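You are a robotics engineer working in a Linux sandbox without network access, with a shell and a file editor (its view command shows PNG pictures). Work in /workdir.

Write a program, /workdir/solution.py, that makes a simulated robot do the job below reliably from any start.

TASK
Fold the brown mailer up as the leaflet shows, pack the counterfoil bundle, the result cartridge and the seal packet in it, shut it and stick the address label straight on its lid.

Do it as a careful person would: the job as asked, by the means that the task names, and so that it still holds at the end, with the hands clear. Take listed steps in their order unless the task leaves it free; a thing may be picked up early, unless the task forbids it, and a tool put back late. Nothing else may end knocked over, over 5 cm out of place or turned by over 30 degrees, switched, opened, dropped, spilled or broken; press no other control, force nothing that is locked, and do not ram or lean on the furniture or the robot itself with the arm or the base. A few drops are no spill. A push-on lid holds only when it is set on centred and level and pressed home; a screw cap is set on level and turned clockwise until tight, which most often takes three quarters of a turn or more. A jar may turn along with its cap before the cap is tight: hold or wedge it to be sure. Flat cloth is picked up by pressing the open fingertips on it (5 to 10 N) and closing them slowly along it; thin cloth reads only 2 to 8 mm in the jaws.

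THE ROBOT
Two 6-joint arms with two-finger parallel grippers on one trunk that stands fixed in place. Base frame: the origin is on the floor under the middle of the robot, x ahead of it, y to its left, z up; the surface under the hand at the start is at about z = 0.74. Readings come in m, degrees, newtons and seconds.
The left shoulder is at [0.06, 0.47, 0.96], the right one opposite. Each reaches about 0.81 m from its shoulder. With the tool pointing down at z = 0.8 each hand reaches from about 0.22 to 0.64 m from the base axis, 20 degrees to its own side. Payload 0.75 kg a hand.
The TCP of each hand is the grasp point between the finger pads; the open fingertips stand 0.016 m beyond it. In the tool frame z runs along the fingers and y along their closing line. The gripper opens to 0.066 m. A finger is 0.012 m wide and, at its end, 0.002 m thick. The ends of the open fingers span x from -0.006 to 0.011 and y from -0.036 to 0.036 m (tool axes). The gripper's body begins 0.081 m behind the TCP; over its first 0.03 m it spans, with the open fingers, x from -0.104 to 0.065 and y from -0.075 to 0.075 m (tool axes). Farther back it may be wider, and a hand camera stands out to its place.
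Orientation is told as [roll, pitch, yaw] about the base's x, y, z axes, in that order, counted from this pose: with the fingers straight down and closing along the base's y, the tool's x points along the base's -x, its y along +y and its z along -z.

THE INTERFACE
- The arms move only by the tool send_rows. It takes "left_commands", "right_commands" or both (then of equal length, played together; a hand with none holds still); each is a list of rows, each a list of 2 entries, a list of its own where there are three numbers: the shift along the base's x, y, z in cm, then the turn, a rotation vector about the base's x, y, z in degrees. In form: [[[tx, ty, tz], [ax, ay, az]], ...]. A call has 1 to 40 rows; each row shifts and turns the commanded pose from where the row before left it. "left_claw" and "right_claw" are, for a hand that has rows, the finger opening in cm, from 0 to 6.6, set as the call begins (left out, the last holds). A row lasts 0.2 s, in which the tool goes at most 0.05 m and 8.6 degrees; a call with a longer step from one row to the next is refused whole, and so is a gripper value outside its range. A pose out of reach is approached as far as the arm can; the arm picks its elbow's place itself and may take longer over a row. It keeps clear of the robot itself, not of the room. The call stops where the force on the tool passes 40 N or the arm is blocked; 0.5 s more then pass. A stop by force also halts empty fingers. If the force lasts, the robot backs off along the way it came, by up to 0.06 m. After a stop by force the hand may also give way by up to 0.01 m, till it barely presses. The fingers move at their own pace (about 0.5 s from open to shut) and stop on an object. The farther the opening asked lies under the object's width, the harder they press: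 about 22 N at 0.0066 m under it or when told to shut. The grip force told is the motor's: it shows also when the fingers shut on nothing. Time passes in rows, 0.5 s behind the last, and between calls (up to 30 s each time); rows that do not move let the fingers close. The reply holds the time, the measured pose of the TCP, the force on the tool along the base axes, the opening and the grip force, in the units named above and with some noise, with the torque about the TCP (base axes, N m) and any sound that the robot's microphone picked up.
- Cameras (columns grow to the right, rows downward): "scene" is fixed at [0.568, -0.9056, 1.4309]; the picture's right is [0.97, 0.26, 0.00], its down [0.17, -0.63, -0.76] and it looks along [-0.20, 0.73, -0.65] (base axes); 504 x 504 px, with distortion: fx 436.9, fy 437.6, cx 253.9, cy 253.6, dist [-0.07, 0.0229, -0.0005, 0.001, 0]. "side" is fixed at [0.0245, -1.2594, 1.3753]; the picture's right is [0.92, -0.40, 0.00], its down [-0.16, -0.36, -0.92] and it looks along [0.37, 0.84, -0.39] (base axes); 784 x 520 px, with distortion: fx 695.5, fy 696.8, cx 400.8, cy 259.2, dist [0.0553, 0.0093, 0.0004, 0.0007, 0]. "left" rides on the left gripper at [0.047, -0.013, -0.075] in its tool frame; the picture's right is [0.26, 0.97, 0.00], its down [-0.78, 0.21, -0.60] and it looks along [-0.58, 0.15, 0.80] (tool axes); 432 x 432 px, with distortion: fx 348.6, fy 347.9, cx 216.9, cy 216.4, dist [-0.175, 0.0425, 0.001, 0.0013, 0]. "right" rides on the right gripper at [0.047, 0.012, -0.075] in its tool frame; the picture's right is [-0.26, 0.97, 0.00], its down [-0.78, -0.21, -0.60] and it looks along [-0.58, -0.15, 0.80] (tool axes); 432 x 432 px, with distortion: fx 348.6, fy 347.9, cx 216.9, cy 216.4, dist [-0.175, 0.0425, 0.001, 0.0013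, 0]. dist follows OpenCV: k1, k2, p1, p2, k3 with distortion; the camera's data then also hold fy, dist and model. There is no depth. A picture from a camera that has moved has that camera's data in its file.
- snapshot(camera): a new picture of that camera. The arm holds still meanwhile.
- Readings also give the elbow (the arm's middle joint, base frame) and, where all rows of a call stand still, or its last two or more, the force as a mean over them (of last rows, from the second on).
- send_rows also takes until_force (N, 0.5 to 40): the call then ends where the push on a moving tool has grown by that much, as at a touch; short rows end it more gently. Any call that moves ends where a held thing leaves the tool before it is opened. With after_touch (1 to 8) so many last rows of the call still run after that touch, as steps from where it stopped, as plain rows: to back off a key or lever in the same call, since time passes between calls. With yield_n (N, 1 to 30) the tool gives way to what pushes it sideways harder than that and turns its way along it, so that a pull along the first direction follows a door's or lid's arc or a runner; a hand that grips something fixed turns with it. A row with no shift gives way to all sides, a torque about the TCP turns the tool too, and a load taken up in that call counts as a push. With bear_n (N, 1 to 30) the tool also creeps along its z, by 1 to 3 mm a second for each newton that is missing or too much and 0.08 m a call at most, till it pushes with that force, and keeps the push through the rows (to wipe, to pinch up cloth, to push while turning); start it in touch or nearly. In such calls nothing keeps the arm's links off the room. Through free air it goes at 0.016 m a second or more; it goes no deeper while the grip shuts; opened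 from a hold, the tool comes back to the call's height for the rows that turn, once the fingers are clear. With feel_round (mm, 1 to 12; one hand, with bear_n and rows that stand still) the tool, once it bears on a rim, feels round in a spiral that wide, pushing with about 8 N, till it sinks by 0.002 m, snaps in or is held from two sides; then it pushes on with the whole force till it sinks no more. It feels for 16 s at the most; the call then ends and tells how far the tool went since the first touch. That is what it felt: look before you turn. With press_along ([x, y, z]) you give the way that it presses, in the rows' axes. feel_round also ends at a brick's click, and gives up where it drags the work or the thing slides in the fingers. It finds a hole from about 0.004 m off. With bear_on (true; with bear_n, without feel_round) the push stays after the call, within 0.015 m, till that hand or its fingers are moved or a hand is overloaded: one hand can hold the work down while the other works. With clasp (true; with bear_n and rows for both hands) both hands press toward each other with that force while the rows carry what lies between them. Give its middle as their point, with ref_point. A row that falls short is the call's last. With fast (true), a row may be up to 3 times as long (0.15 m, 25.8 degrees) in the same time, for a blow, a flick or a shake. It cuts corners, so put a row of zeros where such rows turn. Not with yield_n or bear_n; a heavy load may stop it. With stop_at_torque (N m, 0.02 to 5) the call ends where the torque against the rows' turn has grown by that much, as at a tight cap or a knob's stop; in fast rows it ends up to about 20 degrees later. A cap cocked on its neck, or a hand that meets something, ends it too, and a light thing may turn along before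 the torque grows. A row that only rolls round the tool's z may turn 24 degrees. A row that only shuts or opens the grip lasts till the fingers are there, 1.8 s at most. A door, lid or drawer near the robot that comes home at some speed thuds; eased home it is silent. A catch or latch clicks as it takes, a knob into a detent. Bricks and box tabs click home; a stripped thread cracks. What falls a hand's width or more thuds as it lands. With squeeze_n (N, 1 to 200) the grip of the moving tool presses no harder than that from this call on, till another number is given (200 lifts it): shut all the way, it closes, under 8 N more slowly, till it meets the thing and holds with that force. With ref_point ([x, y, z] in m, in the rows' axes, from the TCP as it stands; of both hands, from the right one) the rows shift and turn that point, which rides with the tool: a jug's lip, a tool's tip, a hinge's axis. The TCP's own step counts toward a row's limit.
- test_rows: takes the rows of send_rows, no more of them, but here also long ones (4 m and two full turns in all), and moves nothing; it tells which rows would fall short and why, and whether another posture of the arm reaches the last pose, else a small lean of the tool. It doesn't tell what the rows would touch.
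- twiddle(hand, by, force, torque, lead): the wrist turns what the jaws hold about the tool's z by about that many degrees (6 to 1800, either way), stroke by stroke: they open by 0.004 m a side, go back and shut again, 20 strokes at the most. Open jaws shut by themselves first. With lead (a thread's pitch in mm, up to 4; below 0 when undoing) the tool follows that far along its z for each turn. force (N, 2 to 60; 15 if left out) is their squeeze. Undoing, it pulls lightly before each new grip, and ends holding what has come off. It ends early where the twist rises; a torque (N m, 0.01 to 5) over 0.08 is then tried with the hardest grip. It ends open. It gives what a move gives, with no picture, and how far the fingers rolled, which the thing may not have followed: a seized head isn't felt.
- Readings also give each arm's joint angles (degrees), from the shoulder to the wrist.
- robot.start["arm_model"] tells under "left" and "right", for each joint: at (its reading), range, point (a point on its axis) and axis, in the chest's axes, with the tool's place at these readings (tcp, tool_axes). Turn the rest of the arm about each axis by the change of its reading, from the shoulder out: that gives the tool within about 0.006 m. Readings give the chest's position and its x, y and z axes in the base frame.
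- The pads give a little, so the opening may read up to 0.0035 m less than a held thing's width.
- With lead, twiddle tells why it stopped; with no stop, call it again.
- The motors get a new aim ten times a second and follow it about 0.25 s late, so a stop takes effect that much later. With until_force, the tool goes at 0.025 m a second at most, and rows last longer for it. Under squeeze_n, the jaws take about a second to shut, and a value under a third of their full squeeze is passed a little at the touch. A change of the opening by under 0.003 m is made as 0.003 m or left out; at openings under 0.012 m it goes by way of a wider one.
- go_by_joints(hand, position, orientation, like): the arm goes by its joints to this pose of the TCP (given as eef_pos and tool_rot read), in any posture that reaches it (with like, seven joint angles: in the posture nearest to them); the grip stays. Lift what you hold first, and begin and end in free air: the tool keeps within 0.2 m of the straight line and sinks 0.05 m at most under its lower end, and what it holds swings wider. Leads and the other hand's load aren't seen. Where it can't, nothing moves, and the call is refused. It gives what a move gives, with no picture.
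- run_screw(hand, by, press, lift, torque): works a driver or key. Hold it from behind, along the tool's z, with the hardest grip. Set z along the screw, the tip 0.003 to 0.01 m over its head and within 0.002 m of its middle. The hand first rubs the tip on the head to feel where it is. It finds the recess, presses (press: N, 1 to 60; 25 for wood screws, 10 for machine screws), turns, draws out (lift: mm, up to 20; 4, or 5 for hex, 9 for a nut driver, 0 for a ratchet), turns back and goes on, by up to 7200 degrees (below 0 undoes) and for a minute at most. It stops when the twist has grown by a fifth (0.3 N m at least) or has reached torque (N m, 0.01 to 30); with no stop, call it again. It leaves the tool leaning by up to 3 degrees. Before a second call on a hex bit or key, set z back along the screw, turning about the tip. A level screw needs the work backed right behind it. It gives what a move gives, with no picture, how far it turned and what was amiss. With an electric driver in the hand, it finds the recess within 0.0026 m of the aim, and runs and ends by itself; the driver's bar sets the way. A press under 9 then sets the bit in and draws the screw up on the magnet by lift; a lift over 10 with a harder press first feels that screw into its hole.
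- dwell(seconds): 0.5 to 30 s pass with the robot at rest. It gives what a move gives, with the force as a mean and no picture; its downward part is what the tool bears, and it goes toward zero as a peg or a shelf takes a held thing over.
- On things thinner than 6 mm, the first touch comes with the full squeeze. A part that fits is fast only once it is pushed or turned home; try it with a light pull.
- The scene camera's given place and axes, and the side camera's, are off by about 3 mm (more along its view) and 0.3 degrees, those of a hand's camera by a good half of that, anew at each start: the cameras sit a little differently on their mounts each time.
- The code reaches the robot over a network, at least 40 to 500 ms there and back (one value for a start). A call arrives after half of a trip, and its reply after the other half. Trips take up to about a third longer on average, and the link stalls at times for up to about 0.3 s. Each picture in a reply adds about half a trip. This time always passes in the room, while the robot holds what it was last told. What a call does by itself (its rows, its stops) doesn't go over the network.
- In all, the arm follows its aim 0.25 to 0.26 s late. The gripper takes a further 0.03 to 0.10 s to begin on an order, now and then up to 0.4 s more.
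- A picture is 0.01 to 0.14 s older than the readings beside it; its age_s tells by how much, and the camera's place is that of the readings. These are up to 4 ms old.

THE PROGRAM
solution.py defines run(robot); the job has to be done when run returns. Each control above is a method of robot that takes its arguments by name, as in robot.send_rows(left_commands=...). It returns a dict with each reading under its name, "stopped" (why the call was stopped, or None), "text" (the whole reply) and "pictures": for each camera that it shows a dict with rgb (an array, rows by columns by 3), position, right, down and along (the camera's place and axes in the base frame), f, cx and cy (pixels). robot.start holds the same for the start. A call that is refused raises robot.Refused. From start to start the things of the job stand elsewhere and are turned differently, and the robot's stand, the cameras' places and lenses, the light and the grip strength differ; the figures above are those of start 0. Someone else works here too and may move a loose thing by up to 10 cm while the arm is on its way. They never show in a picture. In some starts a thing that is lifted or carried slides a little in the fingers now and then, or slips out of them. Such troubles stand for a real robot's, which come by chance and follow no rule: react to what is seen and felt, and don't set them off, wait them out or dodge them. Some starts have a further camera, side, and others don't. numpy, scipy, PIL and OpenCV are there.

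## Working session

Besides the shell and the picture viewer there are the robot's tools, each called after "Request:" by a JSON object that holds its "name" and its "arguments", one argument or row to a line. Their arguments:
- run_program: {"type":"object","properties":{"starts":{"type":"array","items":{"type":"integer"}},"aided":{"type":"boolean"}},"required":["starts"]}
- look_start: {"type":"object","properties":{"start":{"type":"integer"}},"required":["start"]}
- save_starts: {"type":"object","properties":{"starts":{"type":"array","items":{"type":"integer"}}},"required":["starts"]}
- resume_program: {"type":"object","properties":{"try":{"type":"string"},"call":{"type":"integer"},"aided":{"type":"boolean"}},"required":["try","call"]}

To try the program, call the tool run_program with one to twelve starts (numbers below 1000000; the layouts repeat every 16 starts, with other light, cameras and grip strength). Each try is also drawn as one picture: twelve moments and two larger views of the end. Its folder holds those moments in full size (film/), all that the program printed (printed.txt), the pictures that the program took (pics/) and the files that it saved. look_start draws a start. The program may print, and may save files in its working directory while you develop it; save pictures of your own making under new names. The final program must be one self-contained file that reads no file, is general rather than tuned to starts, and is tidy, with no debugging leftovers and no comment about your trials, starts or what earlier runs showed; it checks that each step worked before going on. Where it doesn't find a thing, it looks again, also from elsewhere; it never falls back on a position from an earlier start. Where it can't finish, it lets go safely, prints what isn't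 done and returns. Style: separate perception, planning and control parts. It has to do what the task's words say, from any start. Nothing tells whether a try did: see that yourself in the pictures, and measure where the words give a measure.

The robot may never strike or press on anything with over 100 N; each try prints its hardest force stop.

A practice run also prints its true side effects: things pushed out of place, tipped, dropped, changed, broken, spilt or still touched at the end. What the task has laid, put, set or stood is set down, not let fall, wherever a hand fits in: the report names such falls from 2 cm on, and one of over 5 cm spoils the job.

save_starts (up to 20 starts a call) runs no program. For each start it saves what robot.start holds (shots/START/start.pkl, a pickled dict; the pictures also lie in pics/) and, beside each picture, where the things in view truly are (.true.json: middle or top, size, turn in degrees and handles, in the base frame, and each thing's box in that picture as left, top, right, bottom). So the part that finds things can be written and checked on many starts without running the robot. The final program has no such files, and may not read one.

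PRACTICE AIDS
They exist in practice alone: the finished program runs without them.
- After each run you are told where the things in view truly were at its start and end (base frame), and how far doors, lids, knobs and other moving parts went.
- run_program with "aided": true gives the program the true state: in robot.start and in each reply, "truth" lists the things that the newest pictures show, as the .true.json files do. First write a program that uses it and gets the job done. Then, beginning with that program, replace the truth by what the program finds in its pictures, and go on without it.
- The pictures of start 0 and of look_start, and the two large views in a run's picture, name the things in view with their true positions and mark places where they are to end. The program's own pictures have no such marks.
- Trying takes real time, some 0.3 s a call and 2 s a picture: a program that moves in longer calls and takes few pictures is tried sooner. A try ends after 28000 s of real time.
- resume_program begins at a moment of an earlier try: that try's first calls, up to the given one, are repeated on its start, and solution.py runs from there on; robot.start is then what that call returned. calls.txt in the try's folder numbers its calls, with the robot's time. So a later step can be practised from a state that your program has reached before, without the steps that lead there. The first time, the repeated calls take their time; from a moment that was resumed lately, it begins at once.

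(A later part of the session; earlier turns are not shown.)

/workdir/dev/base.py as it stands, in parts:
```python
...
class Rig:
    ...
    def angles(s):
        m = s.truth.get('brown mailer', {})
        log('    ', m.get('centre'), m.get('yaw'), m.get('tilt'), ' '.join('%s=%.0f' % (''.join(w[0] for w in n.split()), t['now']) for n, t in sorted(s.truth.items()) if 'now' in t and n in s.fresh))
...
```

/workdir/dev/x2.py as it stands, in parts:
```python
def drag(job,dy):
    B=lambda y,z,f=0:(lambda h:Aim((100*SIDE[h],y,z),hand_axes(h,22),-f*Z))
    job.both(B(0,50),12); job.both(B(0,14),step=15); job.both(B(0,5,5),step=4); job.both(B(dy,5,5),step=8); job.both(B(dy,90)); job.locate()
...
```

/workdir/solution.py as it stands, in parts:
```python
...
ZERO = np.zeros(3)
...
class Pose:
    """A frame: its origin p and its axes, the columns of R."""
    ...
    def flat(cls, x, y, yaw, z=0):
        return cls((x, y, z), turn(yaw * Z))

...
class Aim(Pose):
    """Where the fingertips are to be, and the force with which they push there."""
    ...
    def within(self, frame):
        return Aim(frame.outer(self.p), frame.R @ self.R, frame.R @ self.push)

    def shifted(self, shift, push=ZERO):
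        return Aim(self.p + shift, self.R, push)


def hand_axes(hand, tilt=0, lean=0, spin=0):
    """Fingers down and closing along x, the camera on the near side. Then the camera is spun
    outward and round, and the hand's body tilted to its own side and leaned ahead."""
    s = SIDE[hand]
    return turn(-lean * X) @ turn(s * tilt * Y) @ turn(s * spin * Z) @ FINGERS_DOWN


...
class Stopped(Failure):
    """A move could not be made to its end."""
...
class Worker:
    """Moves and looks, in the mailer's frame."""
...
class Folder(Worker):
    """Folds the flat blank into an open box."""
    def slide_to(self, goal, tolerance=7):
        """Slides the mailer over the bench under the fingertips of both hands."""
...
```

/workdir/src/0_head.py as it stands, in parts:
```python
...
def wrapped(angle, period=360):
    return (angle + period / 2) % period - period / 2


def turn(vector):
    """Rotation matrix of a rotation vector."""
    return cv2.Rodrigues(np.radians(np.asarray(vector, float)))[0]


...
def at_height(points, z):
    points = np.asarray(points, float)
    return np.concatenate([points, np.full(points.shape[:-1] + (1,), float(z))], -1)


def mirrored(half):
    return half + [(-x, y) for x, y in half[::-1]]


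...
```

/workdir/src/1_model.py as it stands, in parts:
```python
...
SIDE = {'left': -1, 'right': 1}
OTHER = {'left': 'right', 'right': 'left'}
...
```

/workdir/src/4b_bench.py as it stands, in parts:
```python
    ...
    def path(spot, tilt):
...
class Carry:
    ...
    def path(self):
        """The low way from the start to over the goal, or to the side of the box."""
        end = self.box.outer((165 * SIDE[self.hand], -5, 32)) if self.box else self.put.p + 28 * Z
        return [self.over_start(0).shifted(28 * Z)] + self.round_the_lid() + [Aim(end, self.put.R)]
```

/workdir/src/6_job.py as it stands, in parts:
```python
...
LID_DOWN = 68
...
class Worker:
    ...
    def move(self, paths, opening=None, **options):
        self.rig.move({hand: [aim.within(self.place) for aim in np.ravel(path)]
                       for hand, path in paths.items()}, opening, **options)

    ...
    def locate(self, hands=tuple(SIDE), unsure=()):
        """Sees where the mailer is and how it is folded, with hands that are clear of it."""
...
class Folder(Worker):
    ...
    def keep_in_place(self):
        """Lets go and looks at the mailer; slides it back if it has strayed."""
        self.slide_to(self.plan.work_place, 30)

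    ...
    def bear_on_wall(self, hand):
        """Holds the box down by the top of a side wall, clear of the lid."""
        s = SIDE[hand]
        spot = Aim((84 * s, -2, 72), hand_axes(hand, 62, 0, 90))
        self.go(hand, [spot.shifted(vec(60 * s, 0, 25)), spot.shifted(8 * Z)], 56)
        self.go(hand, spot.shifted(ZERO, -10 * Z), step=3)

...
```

View /workdir/runs/073_start26/film.png

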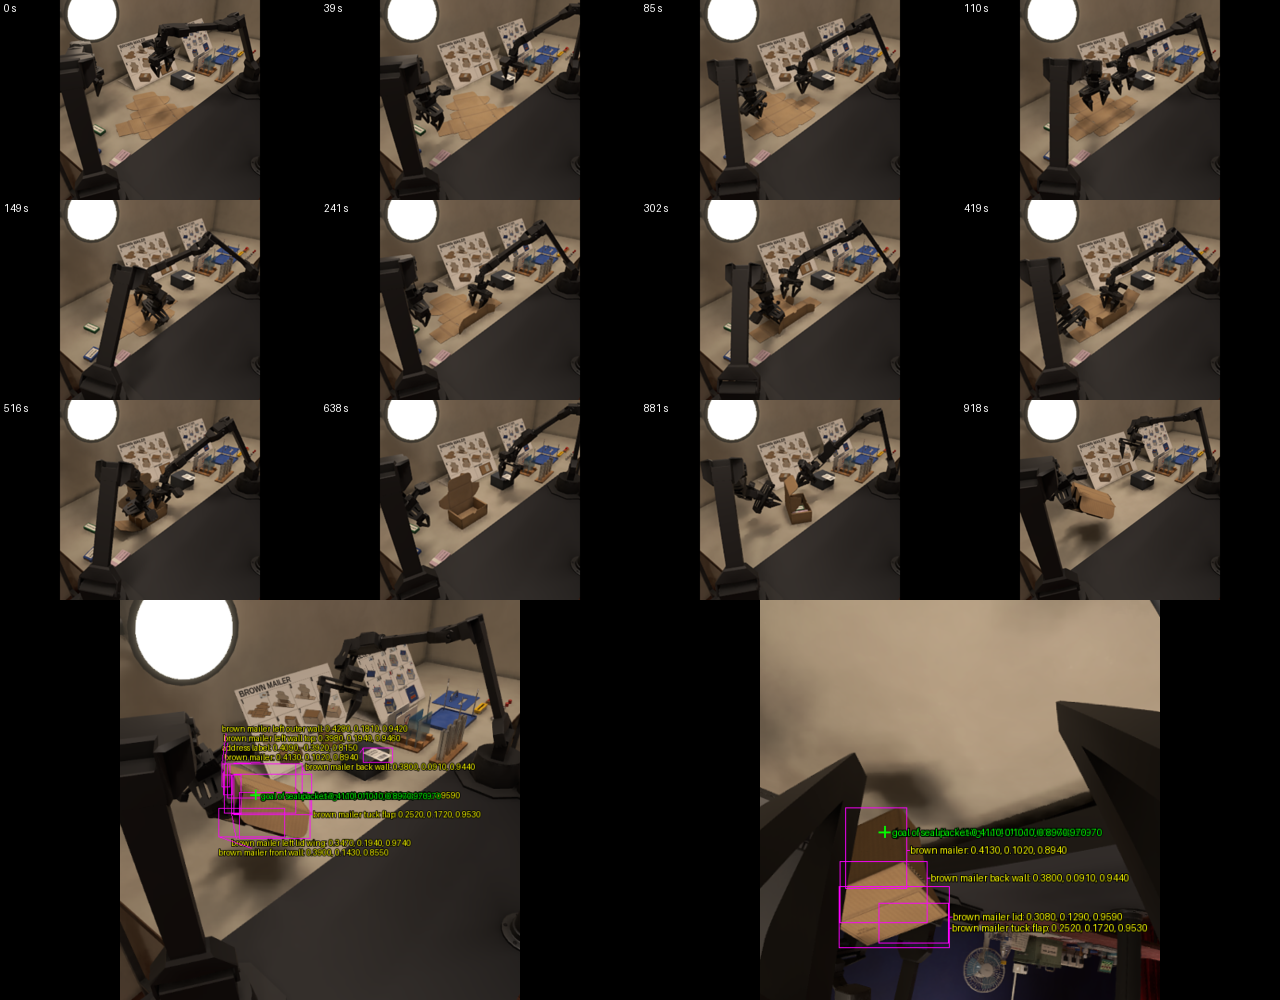

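```bash
cd /workdir && grep -n "ON_RIM\|ON_LID\|ON_BLANK" src/*.py; sed -n 1,75p src/4b_bench.py; W=200 ./lg 073 429 440 a | cut -c1-220
```

```text
src/4b_bench.py:12:ON_BLANK = Drag([(0, 165), (95, 165), (110, 85), (150, 15), (108, -82), (45, -95)], 0, (10, 22, 36, 45))
src/4b_bench.py:13:ON_RIM = Drag([(83, 0)], 70, (55, 62))
src/4b_bench.py:14:ON_LID = Drag([(68, 0)], 63, (10, 22, 36, 45))
src/6_job.py:173:            drag = ON_LID if self.lid_angle > LID_DOWN else ON_RIM if self.locked else ON_BLANK
# --------------------------------------------------------------------------------------------
# Planning: where on the bench to fold, and where to put things that are in the way
# --------------------------------------------------------------------------------------------

FINGER_ROOM = vec(*mirrored([(80, 285), (145, 200), (145, 115), (172, 105), (175, 62), (235, 58),
                             (258, 20), (258, -35), (235, -58), (175, -62), (170, -110), (90, -145)]))
HAND_ROOM = vec(*mirrored([(75, 277), (135, 190), (140, 110), (225, 95), (228, 20), (320, 12),
                           (320, -32), (265, -75), (135, -115)]))
SCOOP_SPOTS = vec(*mirrored([(143, 74), (236, -10), (60, -51)]))
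FRONT_SPOTS = vec(*mirrored([(45, -122)]))
Drag = namedtuple('Drag', 'spots height tilts')     # where and how a hand may press to slide the mailer
ON_BLANK = Drag([(0, 165), (95, 165), (110, 85), (150, 15), (108, -82), (45, -95)], 0, (10, 22, 36, 45))
ON_RIM = Drag([(83, 0)], 70, (55, 62))
ON_LID = Drag([(68, 0)], 63, (10, 22, 36, 45))
SLOTS = {CARTRIDGE: Pose((-22, 2, CARD)), PACKET: Pose((27, 2, CARD)),
         BUNDLE: Pose((0, 2, CARD + CARTRIDGE.size[2]))}
LABEL_SPOT = Pose((22, 2, 67))
HALF_TURN = Pose.flat(0, 0, 180)


def laid(points, places):
    """The points of a plane shape, laid at each of the places (x, y, yaw)."""
    x, y, yaw = np.moveaxis(np.asarray(places, float)[..., None, :], -1, 0)
    (c, n), (u, v) = cos_sin(yaw), np.asarray(points).T[:2]
    return np.stack([x + c * u - n * v, y + n * u + c * v], -1)


def rim_of(outline):
    return np.vstack([outline, along_edges(outline, 15)[0]])


def depth_in(cells):
    """How far each cell of the map lies inside a region; negative outside it."""
    return MAP_CELL * (distance_transform_edt(cells) - distance_transform_edt(~cells))


def lack(depth, points, margin):
    """The cost of points that lie less deep in a region than they should."""
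    return np.maximum(0, margin - sample(depth, (points - MAP[0, 0]) / MAP_CELL).min(-1))**2 / 16


def mailer_rims(angles, place):
    poses = panel_poses(angles, place)
    return np.vstack([poses[name].outer(points[::3]) for name, (points, _) in RIMS.items()])


def hand_clearance(aim, points):
    local = aim.inner(points)[:, None]
    return norm(np.maximum(0, np.maximum(HAND_BLOCKS[:, 0] - local, local - HAND_BLOCKS[:, 1]))).min()


def best_drag(arm, drag, start, goal):
    """The path on which a hand presses on one of the mailer's spots and drags it toward a goal."""
    twist = np.clip(wrapped(goal.yaw - start.yaw), -50, 50)

    def path(spot, tilt):
        def at(part, height, push=ZERO):
            frame = Pose(start.p + part * (goal.p - start.p), turn((part - .5) * twist * Z))
            return Aim(spot + height * Z, hand_axes(arm.hand, tilt)).within(frame).shifted(ZERO, push)

        return ([at(0, 85), at(0, 14), at(0, 4, -9 * Z)]
                + [at(part, 4, 5 * unit(at(part + .01, 4).p - at(part, 4).p) - 9 * Z)
                   for part in (.02, .25, .5, .75, 1)] + [at(1, 12), at(1, 60)])

    def cost(choice):
        (x, y, _), tilt = choice
        return arm.trouble(path(*choice)) + (tilt / 30)**2 - (SIDE[arm.hand] * x - .7 * abs(y - 10)) / 25

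    spots = at_height(mirrored(drag.spots), drag.height) @ turn((start.yaw + twist / 2) * Z).T
    own_side = SIDE[arm.hand] * spots[:, 0]
    return path(*min(product(spots[own_side >= min(50, own_side.max())], drag.tilts), key=cost))


class BenchPlan:
    """The place at which the front wall is raised, the blank's route to it, and the place for
429  SEE ag0.82 err -0.7,0.5,0.1 llw~100 rlw~101
430 slide_to |L -85,0,82 e-1,-1,-2 F0,1,1 w12 |R 84,1,81 e2,0,-3 F-1,0,2 w12 | 
431 slide_to |L -86,0,72 e-2,0,-2 F-4,-2,14 w10 |R 85,-1,63 e4,-2,-11 F0,0,5 w13 | 
432 slide_to |L -84,-19,128 e-1,-1,-2 F1,1,-4 w12 |R 81,24,126 e3,0,-4 F0,-1,-4 w12 | box=23,388,7 cb=3,4,28,92,2 rc=-23,1,11,88,0
433 rise |L -84,-20,129 e-1,-1,-1 F-2,-1,2 w12 |R 81,25,126 e3,1,-4 F1,-4,1 w12 | 
434 locate |L -284,27,131 e-1,0,1 F0,0,-2 w66 |R 229,-79,128 e2,1,-2 F-1,6,-2 w66 | box=20,390,9 sp=32,1,11,90,0
436  SEE ag0.87 err -2.4,0.7,0.3 
437 slide_to |L -87,0,82 e-1,-1,-2 F0,1,2 w12 |R 82,0,80 e1,-1,-4 F2,-1,2 w12 | 
438 slide_to |L -88,2,72 e-2,2,-2 F-4,-3,15 w10 |R 80,0,73 e-1,-1,-1 F1,-5,15 w9 | 
439 slide_to |L -113,0,128 e0,-2,-2 F2,1,-3 w12 |R 56,4,124 e3,-1,-6 F-1,3,-6 w12 | riw=95 rwt=84 LID=87 fw=92 bw=87 box=49,398,21 tilt=17 cb=-5,5,54,91,15 rc=-26,2,31,87,17 sp=27,1,47,89,17
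440 rise |L -112,-2,131 e1,0,1 F0,0,2 w12 |R 54,4,127 e2,0,-3 F0,-3,0 w12 | llw=103 riw=97 rwt=82 box=49,400,20 cb=-6,6,56,92,16 sp=26,2,49,90,18
```

```bash
cd /workdir && cat src/5_control.py
```

```text
# --------------------------------------------------------------------------------------------
# Control: moving the fingertips along paths, with pushes
# --------------------------------------------------------------------------------------------

JOINT_STIFFNESS = np.radians(vec(150, 275, 227, 60, 116, 60)) * 1000    # N mm a degree
TOOL_DOWN = np.diag([-1., 1, -1])
ROW_LIMITS = vec(4.9, 8.5)                  # cm and degrees
PUSH_PER_ROW = 4


class Stopped(Failure):
    """A move could not be made to its end."""


def sag_and_friction(q):
    """By how much the joints give under the arm's weight, and by how much they trail."""
    reach = (UPPER_ARM * cos_sin(q[1] + UPPER_CRANK)[1] + FOREARM * cos_sin(q[1] + q[2])[1]) / 1000
    return vec(0, 2.65 * reach, .2, 0, .1, 0), vec(.15, .13 + 1.6 * reach, .39, .27, .2, .15)


def swing(a, b):
    """The shortest turn that takes the fingers' direction from one pose to another."""
    axis = np.cross(a.R[:, 2], b.R[:, 2])
    return unit(axis) * angle_of(a.R[:, 2] @ b.R[:, 2], norm(axis))


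class Arm:
    """One arm's readings, its aim, and the command that makes its soft joints meet that aim."""

    def __init__(self, hand, calibration, reply):
        self.hand, self.calibration, self.shut = hand, calibration, False
        self.read(reply)
        self.forget_aim()

    def read(self, reply):
        def reading(name):
            return np.array(reply[f'{self.hand}_{name}'], float)

        axes = Rotation.from_euler('xyz', reading('tool_rot'), degrees=True).as_matrix() @ TOOL_DOWN
        q = joint_angles(self.hand, ROBOT * Pose(1000 * reading('eef_pos'), axes))
        self.q = np.delete(reading('joint angles'), 2) if q is None else q
        self.force = ROBOT.R @ reading('contact_force')
        self.opening = 1000 * reading('grip_width')

    def tips_at(self, q, push=ZERO):
        tips = self.calibration.tcp(self.hand, q) * TIPS
        return Aim(tips.p, tips.R, push)

    @property
    def tips(self):
        return self.tips_at(self.q)

    def forget_aim(self):
        self.command = ROBOT.inverse() * tcp_pose(self.hand, self.q - sag_and_friction(self.q)[0])
        self.aim_q, self.push, self.moving = self.q, ZERO, np.zeros(6)

    @property
    def aim(self):
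        return self.tips_at(self.aim_q, self.push)

    def posture(self, tips):
        """The joint readings with the fingertips at a pose, or None where they can't be."""
        q = joint_angles(self.hand,
                         self.calibration.feet[self.hand].inverse() * tips * TIPS.inverse())
        if q is not None:
            q = q - self.calibration.joints[self.hand]
            if q[2] > 22 and 6 < q[4] < 122 and max(abs(q[3]), abs(q[5])) < 173:
                return q
        return None

    def reach(self, tips):
        q = self.posture(tips)
        if q is None:
            raise Stopped(f'the {self.hand} hand cannot reach {tips.p.round()}')
        return q

    def way_to(self, goal):
        """The shift, swing and roll from the aim to a goal; the roll suits the last joint."""
        start = self.aim
        tilt = swing(start, goal)
        roll = turn_vector((turn(tilt) @ start.R).T @ goal.R)[2]
        by_joint = SIDE[self.hand] * (self.reach(goal)[5] - self.aim_q[5])
        return goal.p - start.p, tilt, by_joint + wrapped(roll - by_joint)

    def rows_needed(self, goal, step, twist):
        shift, tilt, roll = self.way_to(goal)
        return int(np.ceil(max(1, norm(shift) / step, np.hypot(norm(tilt), roll) / twist,
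                               norm(goal.push - self.push) / PUSH_PER_ROW) - 1e-3))

    def aims_to(self, goal, count):
        start = self.aim
        shift, tilt, roll = self.way_to(goal)
        return [Aim(start.p + t * shift, turn(t * tilt) @ start.R @ turn(t * roll * Z),
                    start.push + t * (goal.push - start.push)) for t in np.arange(1, count + 1) / count]

    def way_by_joints(self, goal):
        """Aims on which the joints turn evenly, kept above the straight line."""
        aims = map(self.tips_at, np.linspace(self.aim_q, self.reach(goal), 11))
        heights = np.linspace(self.aim.p[2], goal.p[2], 11) + 25 * cos_sin(np.linspace(0, 180, 11))[1]
        return [self.lifted(aim, height) for aim, height in zip(aims, heights)][1:-1] + [goal]

    def lifted(self, aim, height):
        """An aim lifted to a height, and drawn toward the shoulder if the arm is too short."""
        aim = aim.shifted(max(0, height - aim.p[2]) * Z)
        out = stretch(self.hand, aim)
        return aim.shifted(-max(0, norm(out) + 2 - FULL_STRETCH) * unit(out * (1, 1, 0)))

    def trouble(self, path, obstacles=PLATFORM):
        """How near a path comes to the joints' limits and to obstacles; infinite if it can't be."""
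        if any(self.posture(aim) is None for aim in path):
            return np.inf
        arm, worst = copy(self), 0
        arm.aim_q = self.posture(path[0])
        for goal in path:
            for aim in arm.aims_to(goal, arm.rows_needed(goal, 30, 10)):
                q = arm.posture(aim)
                if q is None or q[4] < 9:
                    return np.inf
                gap = min(hand_clearance(aim, obstacles) + 4, hand_clearance(tcp_pose(self.hand, q) * TIPS, PLATFORM))
                if gap < 7:
                    return np.inf
                excess = np.r_[abs(q[2:] - (88, 0, 65, 0)) - (48, 150, 40, 150), 20 - gap]
                arm.aim_q, worst = q, max(worst, norm(np.maximum(excess, 0) / 15)**2)
        return worst

    def row(self, aim):
        q = self.reach(aim)
        self.moving = np.clip(self.moving + (q - self.aim_q) / .1, -1, 1)
        self.aim_q, self.push = q, aim.push
        tcp, points, axes = arm_chain(self.hand, q)
        strain = np.cross(axes, tcp.outer(TIPS.p) - points) @ aim.push / JOINT_STIFFNESS
        sag, friction = sag_and_friction(q)
        wanted = ROBOT.inverse() * tcp_pose(self.hand, q - sag + friction * self.moving + strain)
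        shift = np.round((wanted.p - self.command.p) / 10, 2)
        twist = np.round(turn_vector(wanted.R @ self.command.R.T), 1)
        self.command = Pose(self.command.p + 10 * shift, turn(twist) @ self.command.R)
        return shift, twist


class Rig:
    """Both arms and the cameras."""

    def __init__(self, robot):
        self.robot, self.calibration, self.clicked = robot, Calibration(), False
        self.arms = {hand: Arm(hand, self.calibration, robot.start) for hand in SIDE}

    def read(self, reply):
        self.clicked |= 'click' in reply['text']
        for arm in self.arms.values():
            arm.read(reply)

    def anchor(self, hand):
        """Gives a free arm a known command where it stands."""
        arm = self.arms[hand]
        q = arm.q
        command = ROBOT.inverse() * tcp_pose(hand, q - sag_and_friction(q)[0])
        position = np.round(command.p / 1000, 4)
        angles = Rotation.from_matrix(command.R @ TOOL_DOWN).as_euler('xyz', True).round(1)
        with suppress(self.robot.Refused):
            self.read(self.robot.go_by_joints(hand=hand, position=position.tolist(), orientation=angles.tolist(),
                                              like=np.insert(q, 2, 0).round(1).tolist()))
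            arm.forget_aim()
            axes = Rotation.from_euler('xyz', angles, degrees=True).as_matrix() @ TOOL_DOWN
            arm.aim_q, arm.command = q, Pose(1000 * position, axes)

    def plan(self, paths, step, twist):
        """The hands' aims for each row."""
        arms, steps = {hand: copy(self.arms[hand]) for hand in paths}, []
        for k in range(max(map(len, paths.values()))):
            goals = {hand: eased(hand, path[min(k, len(path) - 1)]) for hand, path in paths.items()}
            count = max(arms[hand].rows_needed(goal, step, twist) for hand, goal in goals.items())
            for aims in zip(*(arms[hand].aims_to(goal, count) for hand, goal in goals.items())):
                steps.append(dict(zip(paths, aims)))
                for hand, aim in steps[-1].items():
                    arms[hand].aim_q, arms[hand].push = arms[hand].reach(aim), aim.push
        return steps

    def send(self, steps, options):
        """Sends as many steps as one call takes. Gives those not done, and why the call stopped."""
        rows, origins = {hand: [] for hand in steps[0]}, []
        for k, aims in enumerate(steps):
            if len(origins) > 37:
                break
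            shifts = np.array([self.arms[hand].row(aim) for hand, aim in aims.items()])
            pieces = 1 + int((norm(shifts) // ROW_LIMITS).max())
            origins += [k] * pieces
            for hand, shift in zip(aims, shifts):
                rows[hand] += [(shift / pieces).tolist()] * pieces
        reply = self.robot.send_rows(**{f'{hand}_commands': rows[hand] for hand in rows}, **options)
        self.read(reply)
        stop = reply['stopped']
        if not stop and max(map(float, re.findall(r'short by ([\d.]+) m', reply['text'])), default=0) > .008:
            raise Stopped('a move fell short')
        row = re.search(r'row (\d+)', stop or '')
        return steps[origins[min(int(row[1]), len(origins)) - 1] if row else origins[-1] + 1:], stop

    def move(self, paths, opening=None, step=30, twist=7, rest=0, **options):
        """Takes hands through their aims together, at most step and twist to a row. Card that
        slides out of moving or open fingers stops the robot; then the move is taken up again."""
        steps = self.plan({hand: np.ravel(path) for hand, path in paths.items()}, step, twist)
        steps += steps[-1:] * rest
        for hand in paths if opening is not None else ():
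            options[f'{hand}_claw'], self.arms[hand].shut = float(opening) / 10, opening == 0
        harmless = [f'({hand} hand): the held thing left' for hand, arm in self.arms.items()
                    if f'{hand}_claw' in options or not arm.shut]
        stops = 0
        while steps:
            steps, stop = self.send(steps, options)
            options.pop('squeeze_n', None)
            if stop:
                stops += 1
                steps = [{hand: aims.get(hand, arm.aim) for hand, arm in self.arms.items()} for aims in steps]
                for arm in self.arms.values():
                    arm.forget_aim()
                if stops > 3 or not any(words in stop for words in harmless):
                    raise Stopped(stop)
                if steps:
                    steps[:1] = self.plan({hand: [aim] for hand, aim in steps[0].items()}, step, twist)

    def allows(self, hand, path):
        """Whether the robot finds a path clear of itself."""
        arm = copy(self.arms[hand])
        rows = [[part.tolist() for part in arm.row(aim)] for aim in path]
        return 'short by' not in self.robot.test_rows(**{f'{hand}_commands': rows})['text']

    def grip(self, hands, opening, **options):
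        self.move({hand: self.arms[hand].aim for hand in hands}, opening, **options)

    def wait(self, seconds):
        self.read(self.robot.dwell(seconds=seconds))

    def view(self, camera):
        picture = self.robot.snapshot(camera=camera)['pictures'][camera]
        view = View(camera, picture, self.arms[camera].q if camera in SIDE else None)
        view.pose = self.calibration.camera_pose(view)
        view.bench_tint = self.calibration.bench_tints.get(camera, view.bench_tint)
        return view
```

```bash
cd /workdir && ./ed 4b <<'E'
Drag = namedtuple('Drag', 'spots height tilts')     # where and how a hand may press to slide the mailer
ON_BLANK = Drag([(0, 165), (95, 165), (110, 85), (150, 15), (108, -82), (45, -95)], 0, (10, 22, 36, 45))
ON_RIM = Drag([(83, 0)], 70, (55, 62))
ON_LID = Drag([(68, 0)], 63, (10, 22, 36, 45))
=====
Drag = namedtuple('Drag', 'spots height tilts spin')    # how a hand may press to slide the mailer
ON_BLANK = Drag([(0, 165), (95, 165), (110, 85), (150, 15), (108, -82), (45, -95)], 0, (10, 22, 36, 45), 0)
ON_RIM = Drag([(81, -8)], 68, (55, 62), 90)
ON_LID = Drag([(68, 0)], 63, (10, 22, 36, 45), 0)
#####
            return Aim(spot + height * Z, hand_axes(arm.hand, tilt)).within(frame).shifted(ZERO, push)
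=====
            aim = Aim(spot + height * Z, hand_axes(arm.hand, tilt, 0, drag.spin))
            return aim.within(frame).shifted(ZERO, push)
E
cat > dev/x11.py <<'E'
N={}
_tuck=Folder.tuck_in
def tuck_in(job,hand):
    N['t']=N.get('t',0)+1
    if N['t']==1:
        job.slide_to(Pose.flat(20,390,22),15)
        _tuck(job,hand)
        return False
    return _tuck(job,hand)
_fl=Folder.fold_lid_flaps
def fold_lid_flaps(job,hand):
    N['f']=N.get('f',0)+1
    if N['f']==1: job.slide_to(Pose.flat(-40,350,-20),15)
    return _fl(job,hand)
Folder.tuck_in=tuck_in; Folder.fold_lid_flaps=fold_lid_flaps
E
./build x4 x11; echo "run=practice(JOB,STAGES,'073','flaps')" >> solution.py; tail -3 solution.py; cat res; cat dev/x4.py
```

```text
    return _fl(job,hand)
Folder.tuck_in=tuck_in; Folder.fold_lid_flaps=fold_lid_flaps
run=practice(JOB,STAGES,'073','flaps')
#!/bin/bash
# res RUN STAGE [x-file] : build a solution that resumes RUN at STAGE
cd /workdir; ./build ${3:-x4}; echo "run=practice(JOB,STAGES,'$1','$2')" >> solution.py; grep "== $2 at" runs/$1*/log.txt
def stage(name):
    def f(job,tape): getattr(job,name)()
    f.__name__=name; return f
def P3(P): return P and ints((*P.p[:2],P.yaw))
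_survey=Job.survey
def survey(job):
    r=_survey(job); tape=job.rig.robot
    if tape.truth: tape.shift=Pose(job.place.p-true_pose(tape.truth['brown mailer']).p)
    log('shift',tape.shift.p.round(1),[len(s) for s in job.rig.calibration.sightings],'blank',P3(job.place),'things',[P3(p) for p in job.things.values()],'label',P3(job.label),'route',job.plan and [P3(p) for p in job.plan.route+[job.plan.work_place]]); return r
Job.survey=survey
def noted(name,show):
    f=globals()[name]
    def g(*a,**k): r=f(*a,**k); log('   ..',name,show(r,*a)); return r
    globals()[name]=g
noted('find_thing',lambda r,th,*a:(th.name[:6],P3(r))); noted('slide_in_grip',lambda r,*a:r)
noted('fit_label',lambda r,v,p:r and (p.inverse()*r).p[:2].round(1).tolist()+[round((p.inverse()*r).yaw,1)])
JOB,STAGES=Job,[stage(n) for n in 'make_room set_out fold_front fold_ears fold_back fold_right fold_left pack_things flaps shut address'.split()]+[end]; run=practice(JOB,STAGES)
```

Request:
{"name": "resume_program", "arguments": {
  "try": "073",
  "call": 392,
  "aided": true
}}

```text
refused: try: one of 069_start7, 070_start7, 071_start7, 072_start28, 072_start26, 072_start27, 072_start21, 072_start22, 072_start25, 072_start18, 072_start17, 073_start26
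```

Request:
{"name": "resume_program", "arguments": {
  "try": "073_start26",
  "call": 392,
  "aided": true
}}

```text
start 26: the program ran to its end; ended at 1106 s after 217 calls; force stops 1, the hardest at 42 N; side effects: none; picture: runs/074_start26/film.png
truly, at the start (base frame, m): brown mailer middle [0.316, -0.02, 0.741], turned -115.0 degrees; counterfoil bundle middle [0.254, 0.283, 0.748], turned 102.0 degrees; brown mailer inside top [0.32, -0.022, 0.743], turned -115.0 degrees; result cartridge middle [0.361, 0.35, 0.748], turned 107.0 degrees; seal packet middle [0.476, 0.249, 0.748], turned 10.0 degrees; address label middle [0.409, -0.392, 0.815], turned -93.0 degrees; brown mailer back wall middle [0.392, -0.056, 0.741], turned to -0.0 degrees (shut 90.0, open 0.0); brown mailer right back ear middle [0.346, -0.153, 0.741], turned to 0.0 degrees (shut 90.0, open 0.0); brown mailer right outer wall middle [0.265, -0.13, 0.741], turned to -0.0 degrees (shut 90.0, open 0.0); brown mailer left inner wall middle [0.397, 0.154, 0.741], turned to -0.0 degrees (shut 90.0, open 0.0); brown mailer lid middle [0.467, -0.09, 0.741], turned to -0.0 degrees (shut 90.0, open 0.0); brown mailer right wall top middle [0.25, -0.163, 0.741], turned to -0.0 degrees (shut 90.0, open 0.0); brown mailer right lid wing middle [0.424, -0.182, 0.741], turned to 0.0 degrees (shut 90.0, open 0.0); brown mailer front wall middle [0.24, 0.015, 0.741], turned to 0.0 degrees (shut 90.0, open 0.0); brown mailer left back ear middle [0.436, 0.043, 0.741], turned to 0.0 degrees (shut 90.0, open 0.0); brown mailer right front ear middle [0.196, -0.083, 0.741], turned to -0.0 degrees (shut 90.0, open 0.0)
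truly, at the end (base frame, m): brown mailer middle [0.373, -0.01, 0.741], turned -80.0 degrees; counterfoil bundle middle [0.364, -0.003, 0.768], turned 11.0 degrees; brown mailer inside top [0.377, -0.01, 0.743], turned -80.0 degrees; result cartridge middle [0.36, 0.026, 0.751], turned 6.0 degrees; seal packet middle [0.366, -0.038, 0.751], turned 6.0 degrees; address label middle [0.409, -0.392, 0.815], turned -93.0 degrees; brown mailer left lid wing middle [0.367, 0.063, 0.837], turned to 99.2 degrees (shut 90.0, open 0.0); brown mailer right lid wing middle [0.392, -0.08, 0.837], turned to 103.5 degrees (shut 90.0, open 0.0); brown mailer left wall top middle [0.358, 0.074, 0.806], turned to 94.4 degrees (shut 90.0, open 0.0); brown mailer right wall top middle [0.387, -0.094, 0.806], turned to 94.2 degrees (shut 90.0, open 0.0); brown mailer tuck flap middle [0.346, -0.015, 0.894], turned to 55.1 degrees (shut 90.0, open 0.0); brown mailer lid middle [0.399, -0.006, 0.85], turned to 31.1 degrees (shut 90.0, open 0.0); brown mailer right front ear middle [0.358, -0.099, 0.773], turned to 89.4 degrees (shut 90.0, open 0.0); brown mailer left outer wall middle [0.358, 0.077, 0.774], turned to 89.6 degrees (shut 90.0, open 0.0); brown mailer left inner wall middle [0.359, 0.07, 0.774], turned to 84.9 degrees (shut 90.0, open 0.0); brown mailer right inner wall middle [0.386, -0.091, 0.774], turned to 85.1 degrees (shut 90.0, open 0.0)
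truly, parts that move: brown mailer back wall turns from 90 (shut) to 0 (open) degrees: -0 at the start, -0 to 91.2 on the way, 90.2 at the end; brown mailer right back ear turns from 90 (shut) to 0 (open) degrees: 0 at the start, 0 to 91.2 on the way, 89.5 at the end; brown mailer right outer wall turns from 90 (shut) to 0 (open) degrees: -0 at the start, -0 to 90.5 on the way, 89.6 at the end; brown mailer left inner wall turns from 90 (shut) to 0 (open) degrees: -0 at the start, -0 to 110.5 on the way, 84.9 at the end; brown mailer lid turns from 90 (shut) to 0 (open) degrees: -0 at the start, -0.9 to 70.7 on the way, 31.1 at the end; brown mailer right wall top turns from 90 (shut) to 0 (open) degrees: -0 at the start, -0 to 99.5 on the way, 94.2 at the end; brown mailer right lid wing turns from 90 (shut) to 0 (open) degrees: 0 at the start, -1.2 to 172 on the way, 103.5 at the end; brown mailer front wall turns from 90 (shut) to 0 (open) degrees: 0 at the start, 0 to 91.2 on the way, 89.3 at the end
```

```bash
cd /workdir && W=190 ./st 074 flaps | head -120
```

```text
== flaps at call 392
396  SEE ag0.79 err -0.5,0.7,0.1 fw~89 bw~89 lfe~89 lbe~92 low~90 lwt~94 liw~86 rfe~89 rbe~92 row~90 rwt~94 riw~86
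398 slide_to |L -81,-9,72 e0,-2,0 F0,-1,14 w12 |R 81,-7,72 e0,0,0 F5,-6,20 w13 | lbe=89
399 slide_to |L -92,-2,126 e-3,0,-2 F0,0,-4 w12 |R 73,-22,123 e2,1,-5 F-1,1,-4 w12 | box=-31,353,-13 cb=-3,4,28,90,2 rc=-28,3,11,87,0 sp=26,1,11,90,0
403  SEE ag0.83 err -0.4,0.7,-0.2 bw~91
406 slide_to |L -85,-3,127 e-2,0,-1 F1,0,-4 w12 |R 81,-14,124 e3,0,-4 F1,1,-3 w12 | box=-38,350,-16
410  SEE ag0.78 err -0.8,1.2,0.4 
414  SEE ag0.77 err -0.8,1.3,0.4 
416 slide_to |L -80,-8,72 e1,-1,0 F0,-2,14 w12 |R 82,-6,72 e2,0,0 F11,-3,20 w12 | rbe=91 rfe=91
417 slide_to |L -50,-5,126 e0,-2,-2 F0,0,-4 w12 |R 113,17,124 e3,1,-4 F-1,0,-4 w12 | box=-30,362,-7
421  SEE ag0.83 err -0.7,-0.1,0.6 bw~89
424 slide_to |L -54,-44,126 e-1,0,-2 F0,0,-5 w12 |R 108,-8,123 e3,2,-5 F0,1,-4 w12 | box=-20,396,-12 rc=-29,1,11,87,0 sp=28,0,11,89,0
428  SEE ag0.80 err -0.6,0.4,0.6 
431 slide_to |L -73,-13,127 e0,-2,-1 F-1,1,-4 w12 |R 93,-8,124 e3,0,-4 F0,-1,-4 w12 | box=-8,374,-1
435  SEE ag0.80 err -1.5,1.6,0.5 
437 hold_lid |L -62,51,117 e1,-1,-3 F-2,-4,3 w2 |
440  SEE ag0.78 err -1.6,0.8,0.3 l~3 tf~-4
442 bend_tuck |R -21,-4,154 e10,25,0 F-3,7,8 w66 | bw=91 l=13 tf=2 box=-6,373,-6
443 bend_tuck |R 258,-7,238 e1,0,-2 F-2,6,0 w66 | l=0 box=-5,369,-3
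445  SEE ag0.74 err -1.3,0.4,0.7 
447 bend_tuck |R -30,-27,138 e2,1,-6 F-2,-1,4 w65 | l=2 tf=127 box=-4,372,-2
448 bend_tuck |R 259,-32,238 e1,1,-2 F-3,6,0 w66 | l=0 tf=65
450  SEE ag0.82 err -1.7,-2.1,0.6 fw~91 bw~87 l~6 tf~64
452 fold_wing |R 52,43,114 e2,-1,-5 F4,-5,3 w46 | rlw=131 sp=28,-2,11,88,0
453 fold_wing |R 47,42,114 e3,0,-5 F4,-5,2 w22 | rlw=150 box=-5,374,0 sp=29,0,11,88,0
454 fold_wing |R 47,50,115 e6,3,-5 F8,-6,4 w6 | rlw=172 bw=89 box=-8,374,-1
456 fold_lid_fl |L -63,51,116 e0,1,-4 F-1,0,1 w2 | l=2
460  SEE ag0.82 err -0.3,-0.4,0.1 rlw~172
462 fold_wing |L -53,45,117 e-2,-1,-3 F-4,-4,3 w46 | llw=138
463 fold_wing |L -44,43,117 e-1,0,-3 F-4,-4,2 w22 | llw=156 box=-11,377,-2
464 fold_wing |L -44,48,117 e-5,2,-2 F-7,-7,4 w7 | llw=172
467 free_wings |L -45,48,118 e-6,5,-2 F-5,-1,2 w7 |R 47,50,115 e8,5,-5 F8,-6,2 w6 | box=-10,381,-2
468 free_wings |L -46,36,117 e-1,-1,-3 F3,5,-5 w34 |R 51,37,115 e2,0,-4 F-2,3,-4 w34 | llw=139 l=0 rlw=130 sp=28,-2,11,89,0
469 free_wings |L -165,29,118 e0,-1,-1 F2,4,-5 w50 |R 171,31,115 e2,0,-4 F-2,5,-5 w50 | llw=100 rlw=104
== shut at call 469
473  SEE ag0.80 err -1.4,-0.5,0.3 l~3 llw~100 rlw~101
476 slide_to |L -56,-25,126 e0,-2,-2 F2,1,-5 w12 |R 103,25,124 e4,1,-4 F0,0,-4 w12 | rbe=89 box=1,380,5 cb=-3,3,28,91,2
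480  SEE ag0.82 err -1.1,-0.4,-0.1 l~1
483 slide_to |L -69,-18,126 e0,-2,-2 F1,1,-5 w12 |R 92,23,123 e3,0,-5 F0,0,-4 w12 | box=14,378,8
487  SEE ag0.89 err -1.1,0.1,0.2 bw~88
490 slide_to |L -68,-27,126 e0,-2,-2 F1,2,-4 w12 |R 94,11,123 e3,0,-5 F1,-1,-4 w12 | box=11,388,9 cb=-1,4,28,91,2
494  SEE ag0.89 err -1.5,0.9,0.1 fw~90
497 slide_to |L -82,-7,126 e-1,-2,-2 F1,0,-5 w12 |R 85,4,124 e4,0,-4 F-1,1,-4 w12 | box=23,384,19 rc=-29,-1,11,89,0
501  SEE ag0.86 err -0.8,1.4,0.6 
504  SEE ag0.86 err -1.1,1.2,0.6 
508  SEE ag0.86 err -0.7,1.1,0.5 
510 slide_to |L -83,-9,72 e-2,-1,0 F-6,-2,17 w13 |R 79,-6,72 e-1,0,0 F-2,-4,15 w12 | rwt=95
511 slide_to |L -96,14,127 e-2,2,-1 F1,1,-4 w12 |R 68,-12,123 e1,-1,-5 F0,-1,-4 w12 | box=14,366,8 cb=-3,2,28,93,2 rc=-31,-1,11,89,0
515  SEE ag0.87 err -1.2,0.0,0.2 
519  SEE ag0.79 err -0.8,0.7,0.4 
521 tuck_in |R 6,41,150 e2,-2,-4 F2,0,14 w53 | l=6 tf=115
522 tuck_in |R 6,30,151 e2,0,0 F-5,5,5 w35 | lbe=91 l=8
523 tuck_in |R 5,5,137 e1,-1,0 F-4,5,4 w36 | l=22 bw=91
524 tuck_in |R 5,-11,120 e1,-2,1 F0,1,6 w37 | l=38
525 tuck_in |R 4,-19,103 e-1,-4,0 F-1,1,5 w37 | l=52
526 tuck_in |R 4,-24,88 e-1,-6,-5 F-1,-2,7 w41 | l=64 tf=111
527 tuck_in |R 4,-27,78 e-1,-1,-2 F-2,1,12 w46 | l=71 tf=107
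528 tuck_in |R 4,-24,81 e-1,1,1 F0,1,10 w57 | l=69 tf=104
529 tuck_in |R 6,-51,136 e2,0,-4 F-5,3,-3 w58 | l=61
530 tuck_in |L -166,-4,110 e-1,-2,-2 F3,2,-4 w56 | tf=106
533  SEE ag0.84 err -0.2,2.0,0.5 fw~87 bw~92 l~59 tf~107
536  SEE ag0.85 err -0.4,2.1,0.4 
540  SEE ag0.84 err -0.4,2.0,0.4 
544  SEE ag0.86 err -1.0,2.3,0.4 
546 tuck_in |R 1,-16,78 e-5,5,19 F12,-9,28 w50 | fw=91 lfe=91 l=71 tf=115 bw=86 box=13,369,8
547 tuck_in |R 2,-18,80 e-6,2,24 F1,-3,6 w51 | lbe=89 l=69 bw=88 box=11,370,8
   !! ['stopped in row 2 (right hand): the force on the tool passed its limit at 42 N (the readings are from after the']
548 withdraw |L -82,-3,72 e0,0,0 F2,0,2 w66 | lfe=89
549 withdraw |R 2,-15,84 e0,3,4 F1,-2,6 w64 | fw=88 l=63
551 withdraw |R 6,-21,91 e2,1,-3 F-4,4,-4 w65 | l=49 tf=66 bw=90 box=18,364,7
552 withdraw |L -109,2,122 e-3,0,-3 F2,2,-4 w66 | sp=30,-4,11,90,0
556 withdraw |R 6,-23,119 e2,-1,-6 F0,-1,-4 w65 | l=40
559 travel |R 248,-38,130 e1,0,0 F-1,1,2 w65 | rlw=94 box=25,369,12
566  SEE ag0.86 err -0.9,1.4,1.0 fw~89 bw~91 l~30 tf~60
570  SEE ag0.84 err 0.2,2.2,0.6 
571 slide_to |L -83,-7,81 e-1,0,-1 F0,1,2 w12 |R 81,-6,82 e1,0,0 F0,1,2 w12 |
573 slide_to |L -106,18,127 e-2,3,-1 F0,0,-4 w12 |R 53,-31,124 e1,-2,-4 F0,1,-5 w12 | l=29 rlw=104 tf=56 box=23,378,16
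577  SEE ag0.88 err -0.4,0.8,0.1 l~32
578 slide_to |L -85,-12,80 e-2,0,-2 F-1,1,2 w12 |R 79,-17,81 e0,0,-1 F0,1,3 w12 | rlw=98 box=26,393,24
579 slide_to |L -84,-14,72 e-2,-2,0 F-4,-1,14 w12 |R 76,-19,72 e-3,-2,0 F0,-3,15 w12 | riw=84
580 slide_to |L -100,14,128 e-2,1,0 F0,0,-4 w12 |R 58,-34,125 e0,-2,-3 F0,0,-4 w12 | l=31 rlw=104 box=17,379,16
584  SEE ag0.84 err 0.5,1.3,-0.3 bw~89 tf~55
585 slide_to |L -83,-11,80 e-1,-1,-2 F2,1,2 w12 |R 79,-10,82 e-1,-2,0 F0,2,2 w12 | box=18,381,15 cb=-6,-3,28,92,2
587 slide_to |L -97,12,127 e-2,2,-1 F1,0,-4 w12 |R 66,-23,125 e1,-2,-3 F0,0,-5 w12 | box=14,373,11 rc=-34,-5,11,88,0
591  SEE ag0.88 err -0.7,1.2,0.5 l~34
592 slide_to |L -83,-12,80 e-1,-2,-2 F1,1,2 w12 |R 80,-7,81 e0,-1,-1 F1,1,2 w12 | box=16,387,17 cb=-7,-5,28,92,2
594 slide_to |L -99,8,126 e-2,1,-2 F0,0,-3 w12 |R 63,-23,125 e1,-1,-3 F0,-1,-4 w12 | rlw=105 box=16,375,10
598  SEE ag0.87 err 0.0,1.0,0.0 
599 slide_to |L -84,-11,81 e-2,-1,-1 F0,2,2 w12 |R 80,-8,81 e0,-1,-1 F0,0,2 w12 | box=20,390,17
601 slide_to |L -100,6,126 e-2,2,-2 F0,0,-3 w12 |R 63,-23,125 e1,-1,-3 F0,-1,-4 w12 | rlw=106 box=16,376,9
605  SEE ag0.83 err -0.6,0.8,0.1 
608 slide_to |L -95,6,126 e-2,2,-2 F1,-1,-4 w12 |R 67,-26,126 e1,-2,-2 F0,0,-5 w12 | rlw=104 box=12,376,10
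EXC Failure('the mailer does not slide to the work place') [('f', 2272), ('shut', 2157), ('insist', 1281), ('tuck_in', 2296), ('tuck_in', 1815), ('keep_in_place', 1417), ('slide_to', 1413)]
```

```bash
cd /workdir && ./ed 4b <<'E'
Drag = namedtuple('Drag', 'spots height tilts spin')    # how a hand may press to slide the mailer
ON_BLANK = Drag([(0, 165), (95, 165), (110, 85), (150, 15), (108, -82), (45, -95)], 0, (10, 22, 36, 45), 0)
ON_RIM = Drag([(81, -8)], 68, (55, 62), 90)
ON_LID = Drag([(68, 0)], 63, (10, 22, 36, 45), 0)
=====
ON_BLANK = at_height(mirrored([(0, 165), (95, 165), (110, 85), (150, 15), (108, -82), (45, -95)]), 0)
ON_LID = at_height(mirrored([(68, 0)]), 63)
#####
def best_drag(arm, drag, start, goal):
=====
def best_drag(arm, spots, start, goal):
#####
            aim = Aim(spot + height * Z, hand_axes(arm.hand, tilt, 0, drag.spin))
            return aim.within(frame).shifted(ZERO, push)
=====
            return Aim(spot + height * Z, hand_axes(arm.hand, tilt)).within(frame).shifted(ZERO, push)
#####
    spots = at_height(mirrored(drag.spots), drag.height) @ turn((start.yaw + twist / 2) * Z).T
    own_side = SIDE[arm.hand] * spots[:, 0]
    return path(*min(product(spots[own_side >= min(50, own_side.max())], drag.tilts), key=cost))
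=====
    spots = spots @ turn((start.yaw + twist / 2) * Z).T
    own_side = SIDE[arm.hand] * spots[:, 0]
    return path(*min(product(spots[own_side >= min(50, own_side.max())], (10, 22, 36, 45)), key=cost))


def clasping_drag(hand, start, goal):
    """The path on which a hand presses on its side wall, against the other, and shifts the box."""
    def at(part, gap, force=0):
        frame = Pose(start.p + part * (goal.p - start.p),
                     turn(part * wrapped(goal.yaw - start.yaw) * Z) @ start.R)
        return Aim(out * (90 + gap) + (0, -10, 46 + gap / 2), hand_axes(hand, 58, 0, 90),
                   -force * out).within(frame)

    out = SIDE[hand] * X
    return [at(0, 80), at(0, 12), *(at(part, 0, 7) for part in np.linspace(0, 1, 5)), at(1, 12), at(1, 80)]
E
./ed 6 <<'E'
            drag = ON_LID if self.lid_angle > LID_DOWN else ON_RIM if self.locked else ON_BLANK
            paths = {hand: best_drag(arm, drag, self.place, goal) for hand, arm in self.rig.arms.items()}
            self.rig.move({hand: path[:2] for hand, path in paths.items()}, 12)
=====
            open_box = self.locked and self.lid_angle < LID_DOWN
            paths = {hand: clasping_drag(hand, self.place, goal) if open_box
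                     else best_drag(arm, ON_LID if self.locked else ON_BLANK, self.place, goal)
                     for hand, arm in self.rig.arms.items()}
            self.rig.move({hand: path[:2] for hand, path in paths.items()}, 44 if open_box else 12)
#####
        self.locate(unsure=['lid', 'tuck flap'])
        self.keep_in_place()
        self.bear_on_wall(OTHER[hand])
=====
        def tucked():
            self.locate(unsure=['lid', 'tuck flap'])
            return self.lid_angle > 52 and self.angles['tuck flap'] > 82

        if tucked():
            return True
        self.keep_in_place()
        self.bear_on_wall(OTHER[hand])
#####
        self.locate(unsure=['lid', 'tuck flap'])
        return self.lid_angle > 52 and self.angles['tuck flap'] > 82

    def press_lid
=====
        return tucked()

    def press_lid
E
grep -n "namedtuple" src/*.py; grep -n "def practice" -A42 dev/harness.py 2>/dev/null || grep -ln "def practice" dev/*.py
```

```text
src/0_head.py:8:from collections import namedtuple
src/1_model.py:67:Panel = namedtuple('Panel', 'parent hinge out outline')  # as it lies in the flat blank
src/1_model.py:111:Thing = namedtuple('Thing', 'name size tint least_light')   # its looks against the bench top's
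src/2_see.py:104:Sighting = namedtuple('Sighting', 'view pose weight')   # a camera's pose in the blank's frame
49:def practice(cls, stages, old=None, at=None):
50-    def run(robot):
51-        tape = Tape(robot); G = globals()
52-        class Out(pickle.Pickler):
53-            def persistent_id(s, o): return 'tape' if o is tape else o.__name__ if isinstance(o, type) and G.get(o.__name__) is o else None
54-        class In(pickle.Unpickler):
55-            def persistent_load(s, n): return tape if n == 'tape' else G.get(n, cls)
56-        job = cls(tape); todo = list(stages)
57-        if old and robot.start.get('time', 1) > 0:
58-            was, tape.n, tape.truth, tape.shift = In(open(glob.glob('/workdir/runs/%s*/at_%s.pkl' % (old, at))[0], 'rb')).load()
59-            vars(job).update(vars(was)); todo = todo[[f.__name__ for f in todo].index(at):]
60-        tape.job = job; view, locate = Rig.view, Worker.locate
61-        def saving(rig, camera):
62-            v = view(rig, camera); pickle.dump(dict(n=tape.n, camera=camera, q=v.q, pose=(v.pose.p, v.pose.R), warmth=v.bench_tint, place=(*job.place.p[:2], job.place.yaw), shift=tape.shift.p, truth=dict(tape.truth), fresh=set(tape.fresh), angles=dict(job.angles),
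63-                tips={h: (a.tips.p, a.tips.R, a.opening) for h, a in job.rig.arms.items()}), open('view%03d.pkl' % tape.n, 'wb')); return v
64-        told = {}
65-        def locating(s, *a, **k):
66-            r = locate(s, *a, **k); o = '%d  SEE ag%.2f' % (tape.n, FITS[-1].agreement if FITS else 0)
67-            if 'brown mailer' in tape.fresh: d = tape.true_place().inverse() * s.place; o += ' err %.1f,%.1f,%.1f' % (*d.p[:2], d.yaw)
68-            else: o += ' at ' + ints((*s.place.p[:2], s.place.yaw))
69-            ch = {n: a for n, a in s.angles.items() if abs(a - told.get(n, 0)) > (1.2 if n in ('front wall', 'back wall', 'lid') else 4)}; told.update(ch)
70-            log(o, ' '.join('%s~%.0f' % (short(n), a) for n, a in ch.items())); return r
71-        FITS = []; init = MailerFit.__init__
72-        def noting(s, *a, **k): FITS[:] = [s]; init(s, *a, **k)
73-        Rig.view, Worker.locate, MailerFit.__init__ = saving, locating, noting
74-        try:
75-            for f in todo:
76-                with open('at_%s.pkl' % f.__name__, 'wb') as file: Out(file).dump((job, tape.n, tape.truth, tape.shift))
77-                log('== %s at call %d' % (f.__name__, tape.n)); f(job, tape)
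78-        except Exception as e: log('EXC', repr(e), [(t.name, t.lineno) for t in traceback.extract_tb(e.__traceback__)][1:]); job.rig.view('scene')
79-    return run
80-def end(job, tape): job.rig.view('scene')
```

```bash
cd /workdir && cat > dev/x11.py <<'E'
N={}
_tuck=Folder.tuck_in; _go=Worker.go
def tuck_in(job,hand):
    N['t']=N.get('t',0)+1
    if N['t']==2: job.slide_to(Pose.flat(20,390,22),15)
    return _tuck(job,hand)
def go(job,*a,**k):
    if N.get('t')==1 and k.get('step')==4:
        N['g']=N.get('g',0)+1
        if N['g']==5: raise Stopped('forced')
    return _go(job,*a,**k)
_fl=Folder.fold_lid_flaps
def fold_lid_flaps(job,hand):
    N['f']=N.get('f',0)+1
    if N['f']==1: job.slide_to(Pose.flat(-40,350,-20),15)
    return _fl(job,hand)
Folder.tuck_in=tuck_in; Folder.fold_lid_flaps=fold_lid_flaps; Worker.go=go
E
./build x4 x11; echo "run=practice(JOB,STAGES,'073','flaps')" >> solution.py
```

```text
(no output)
```

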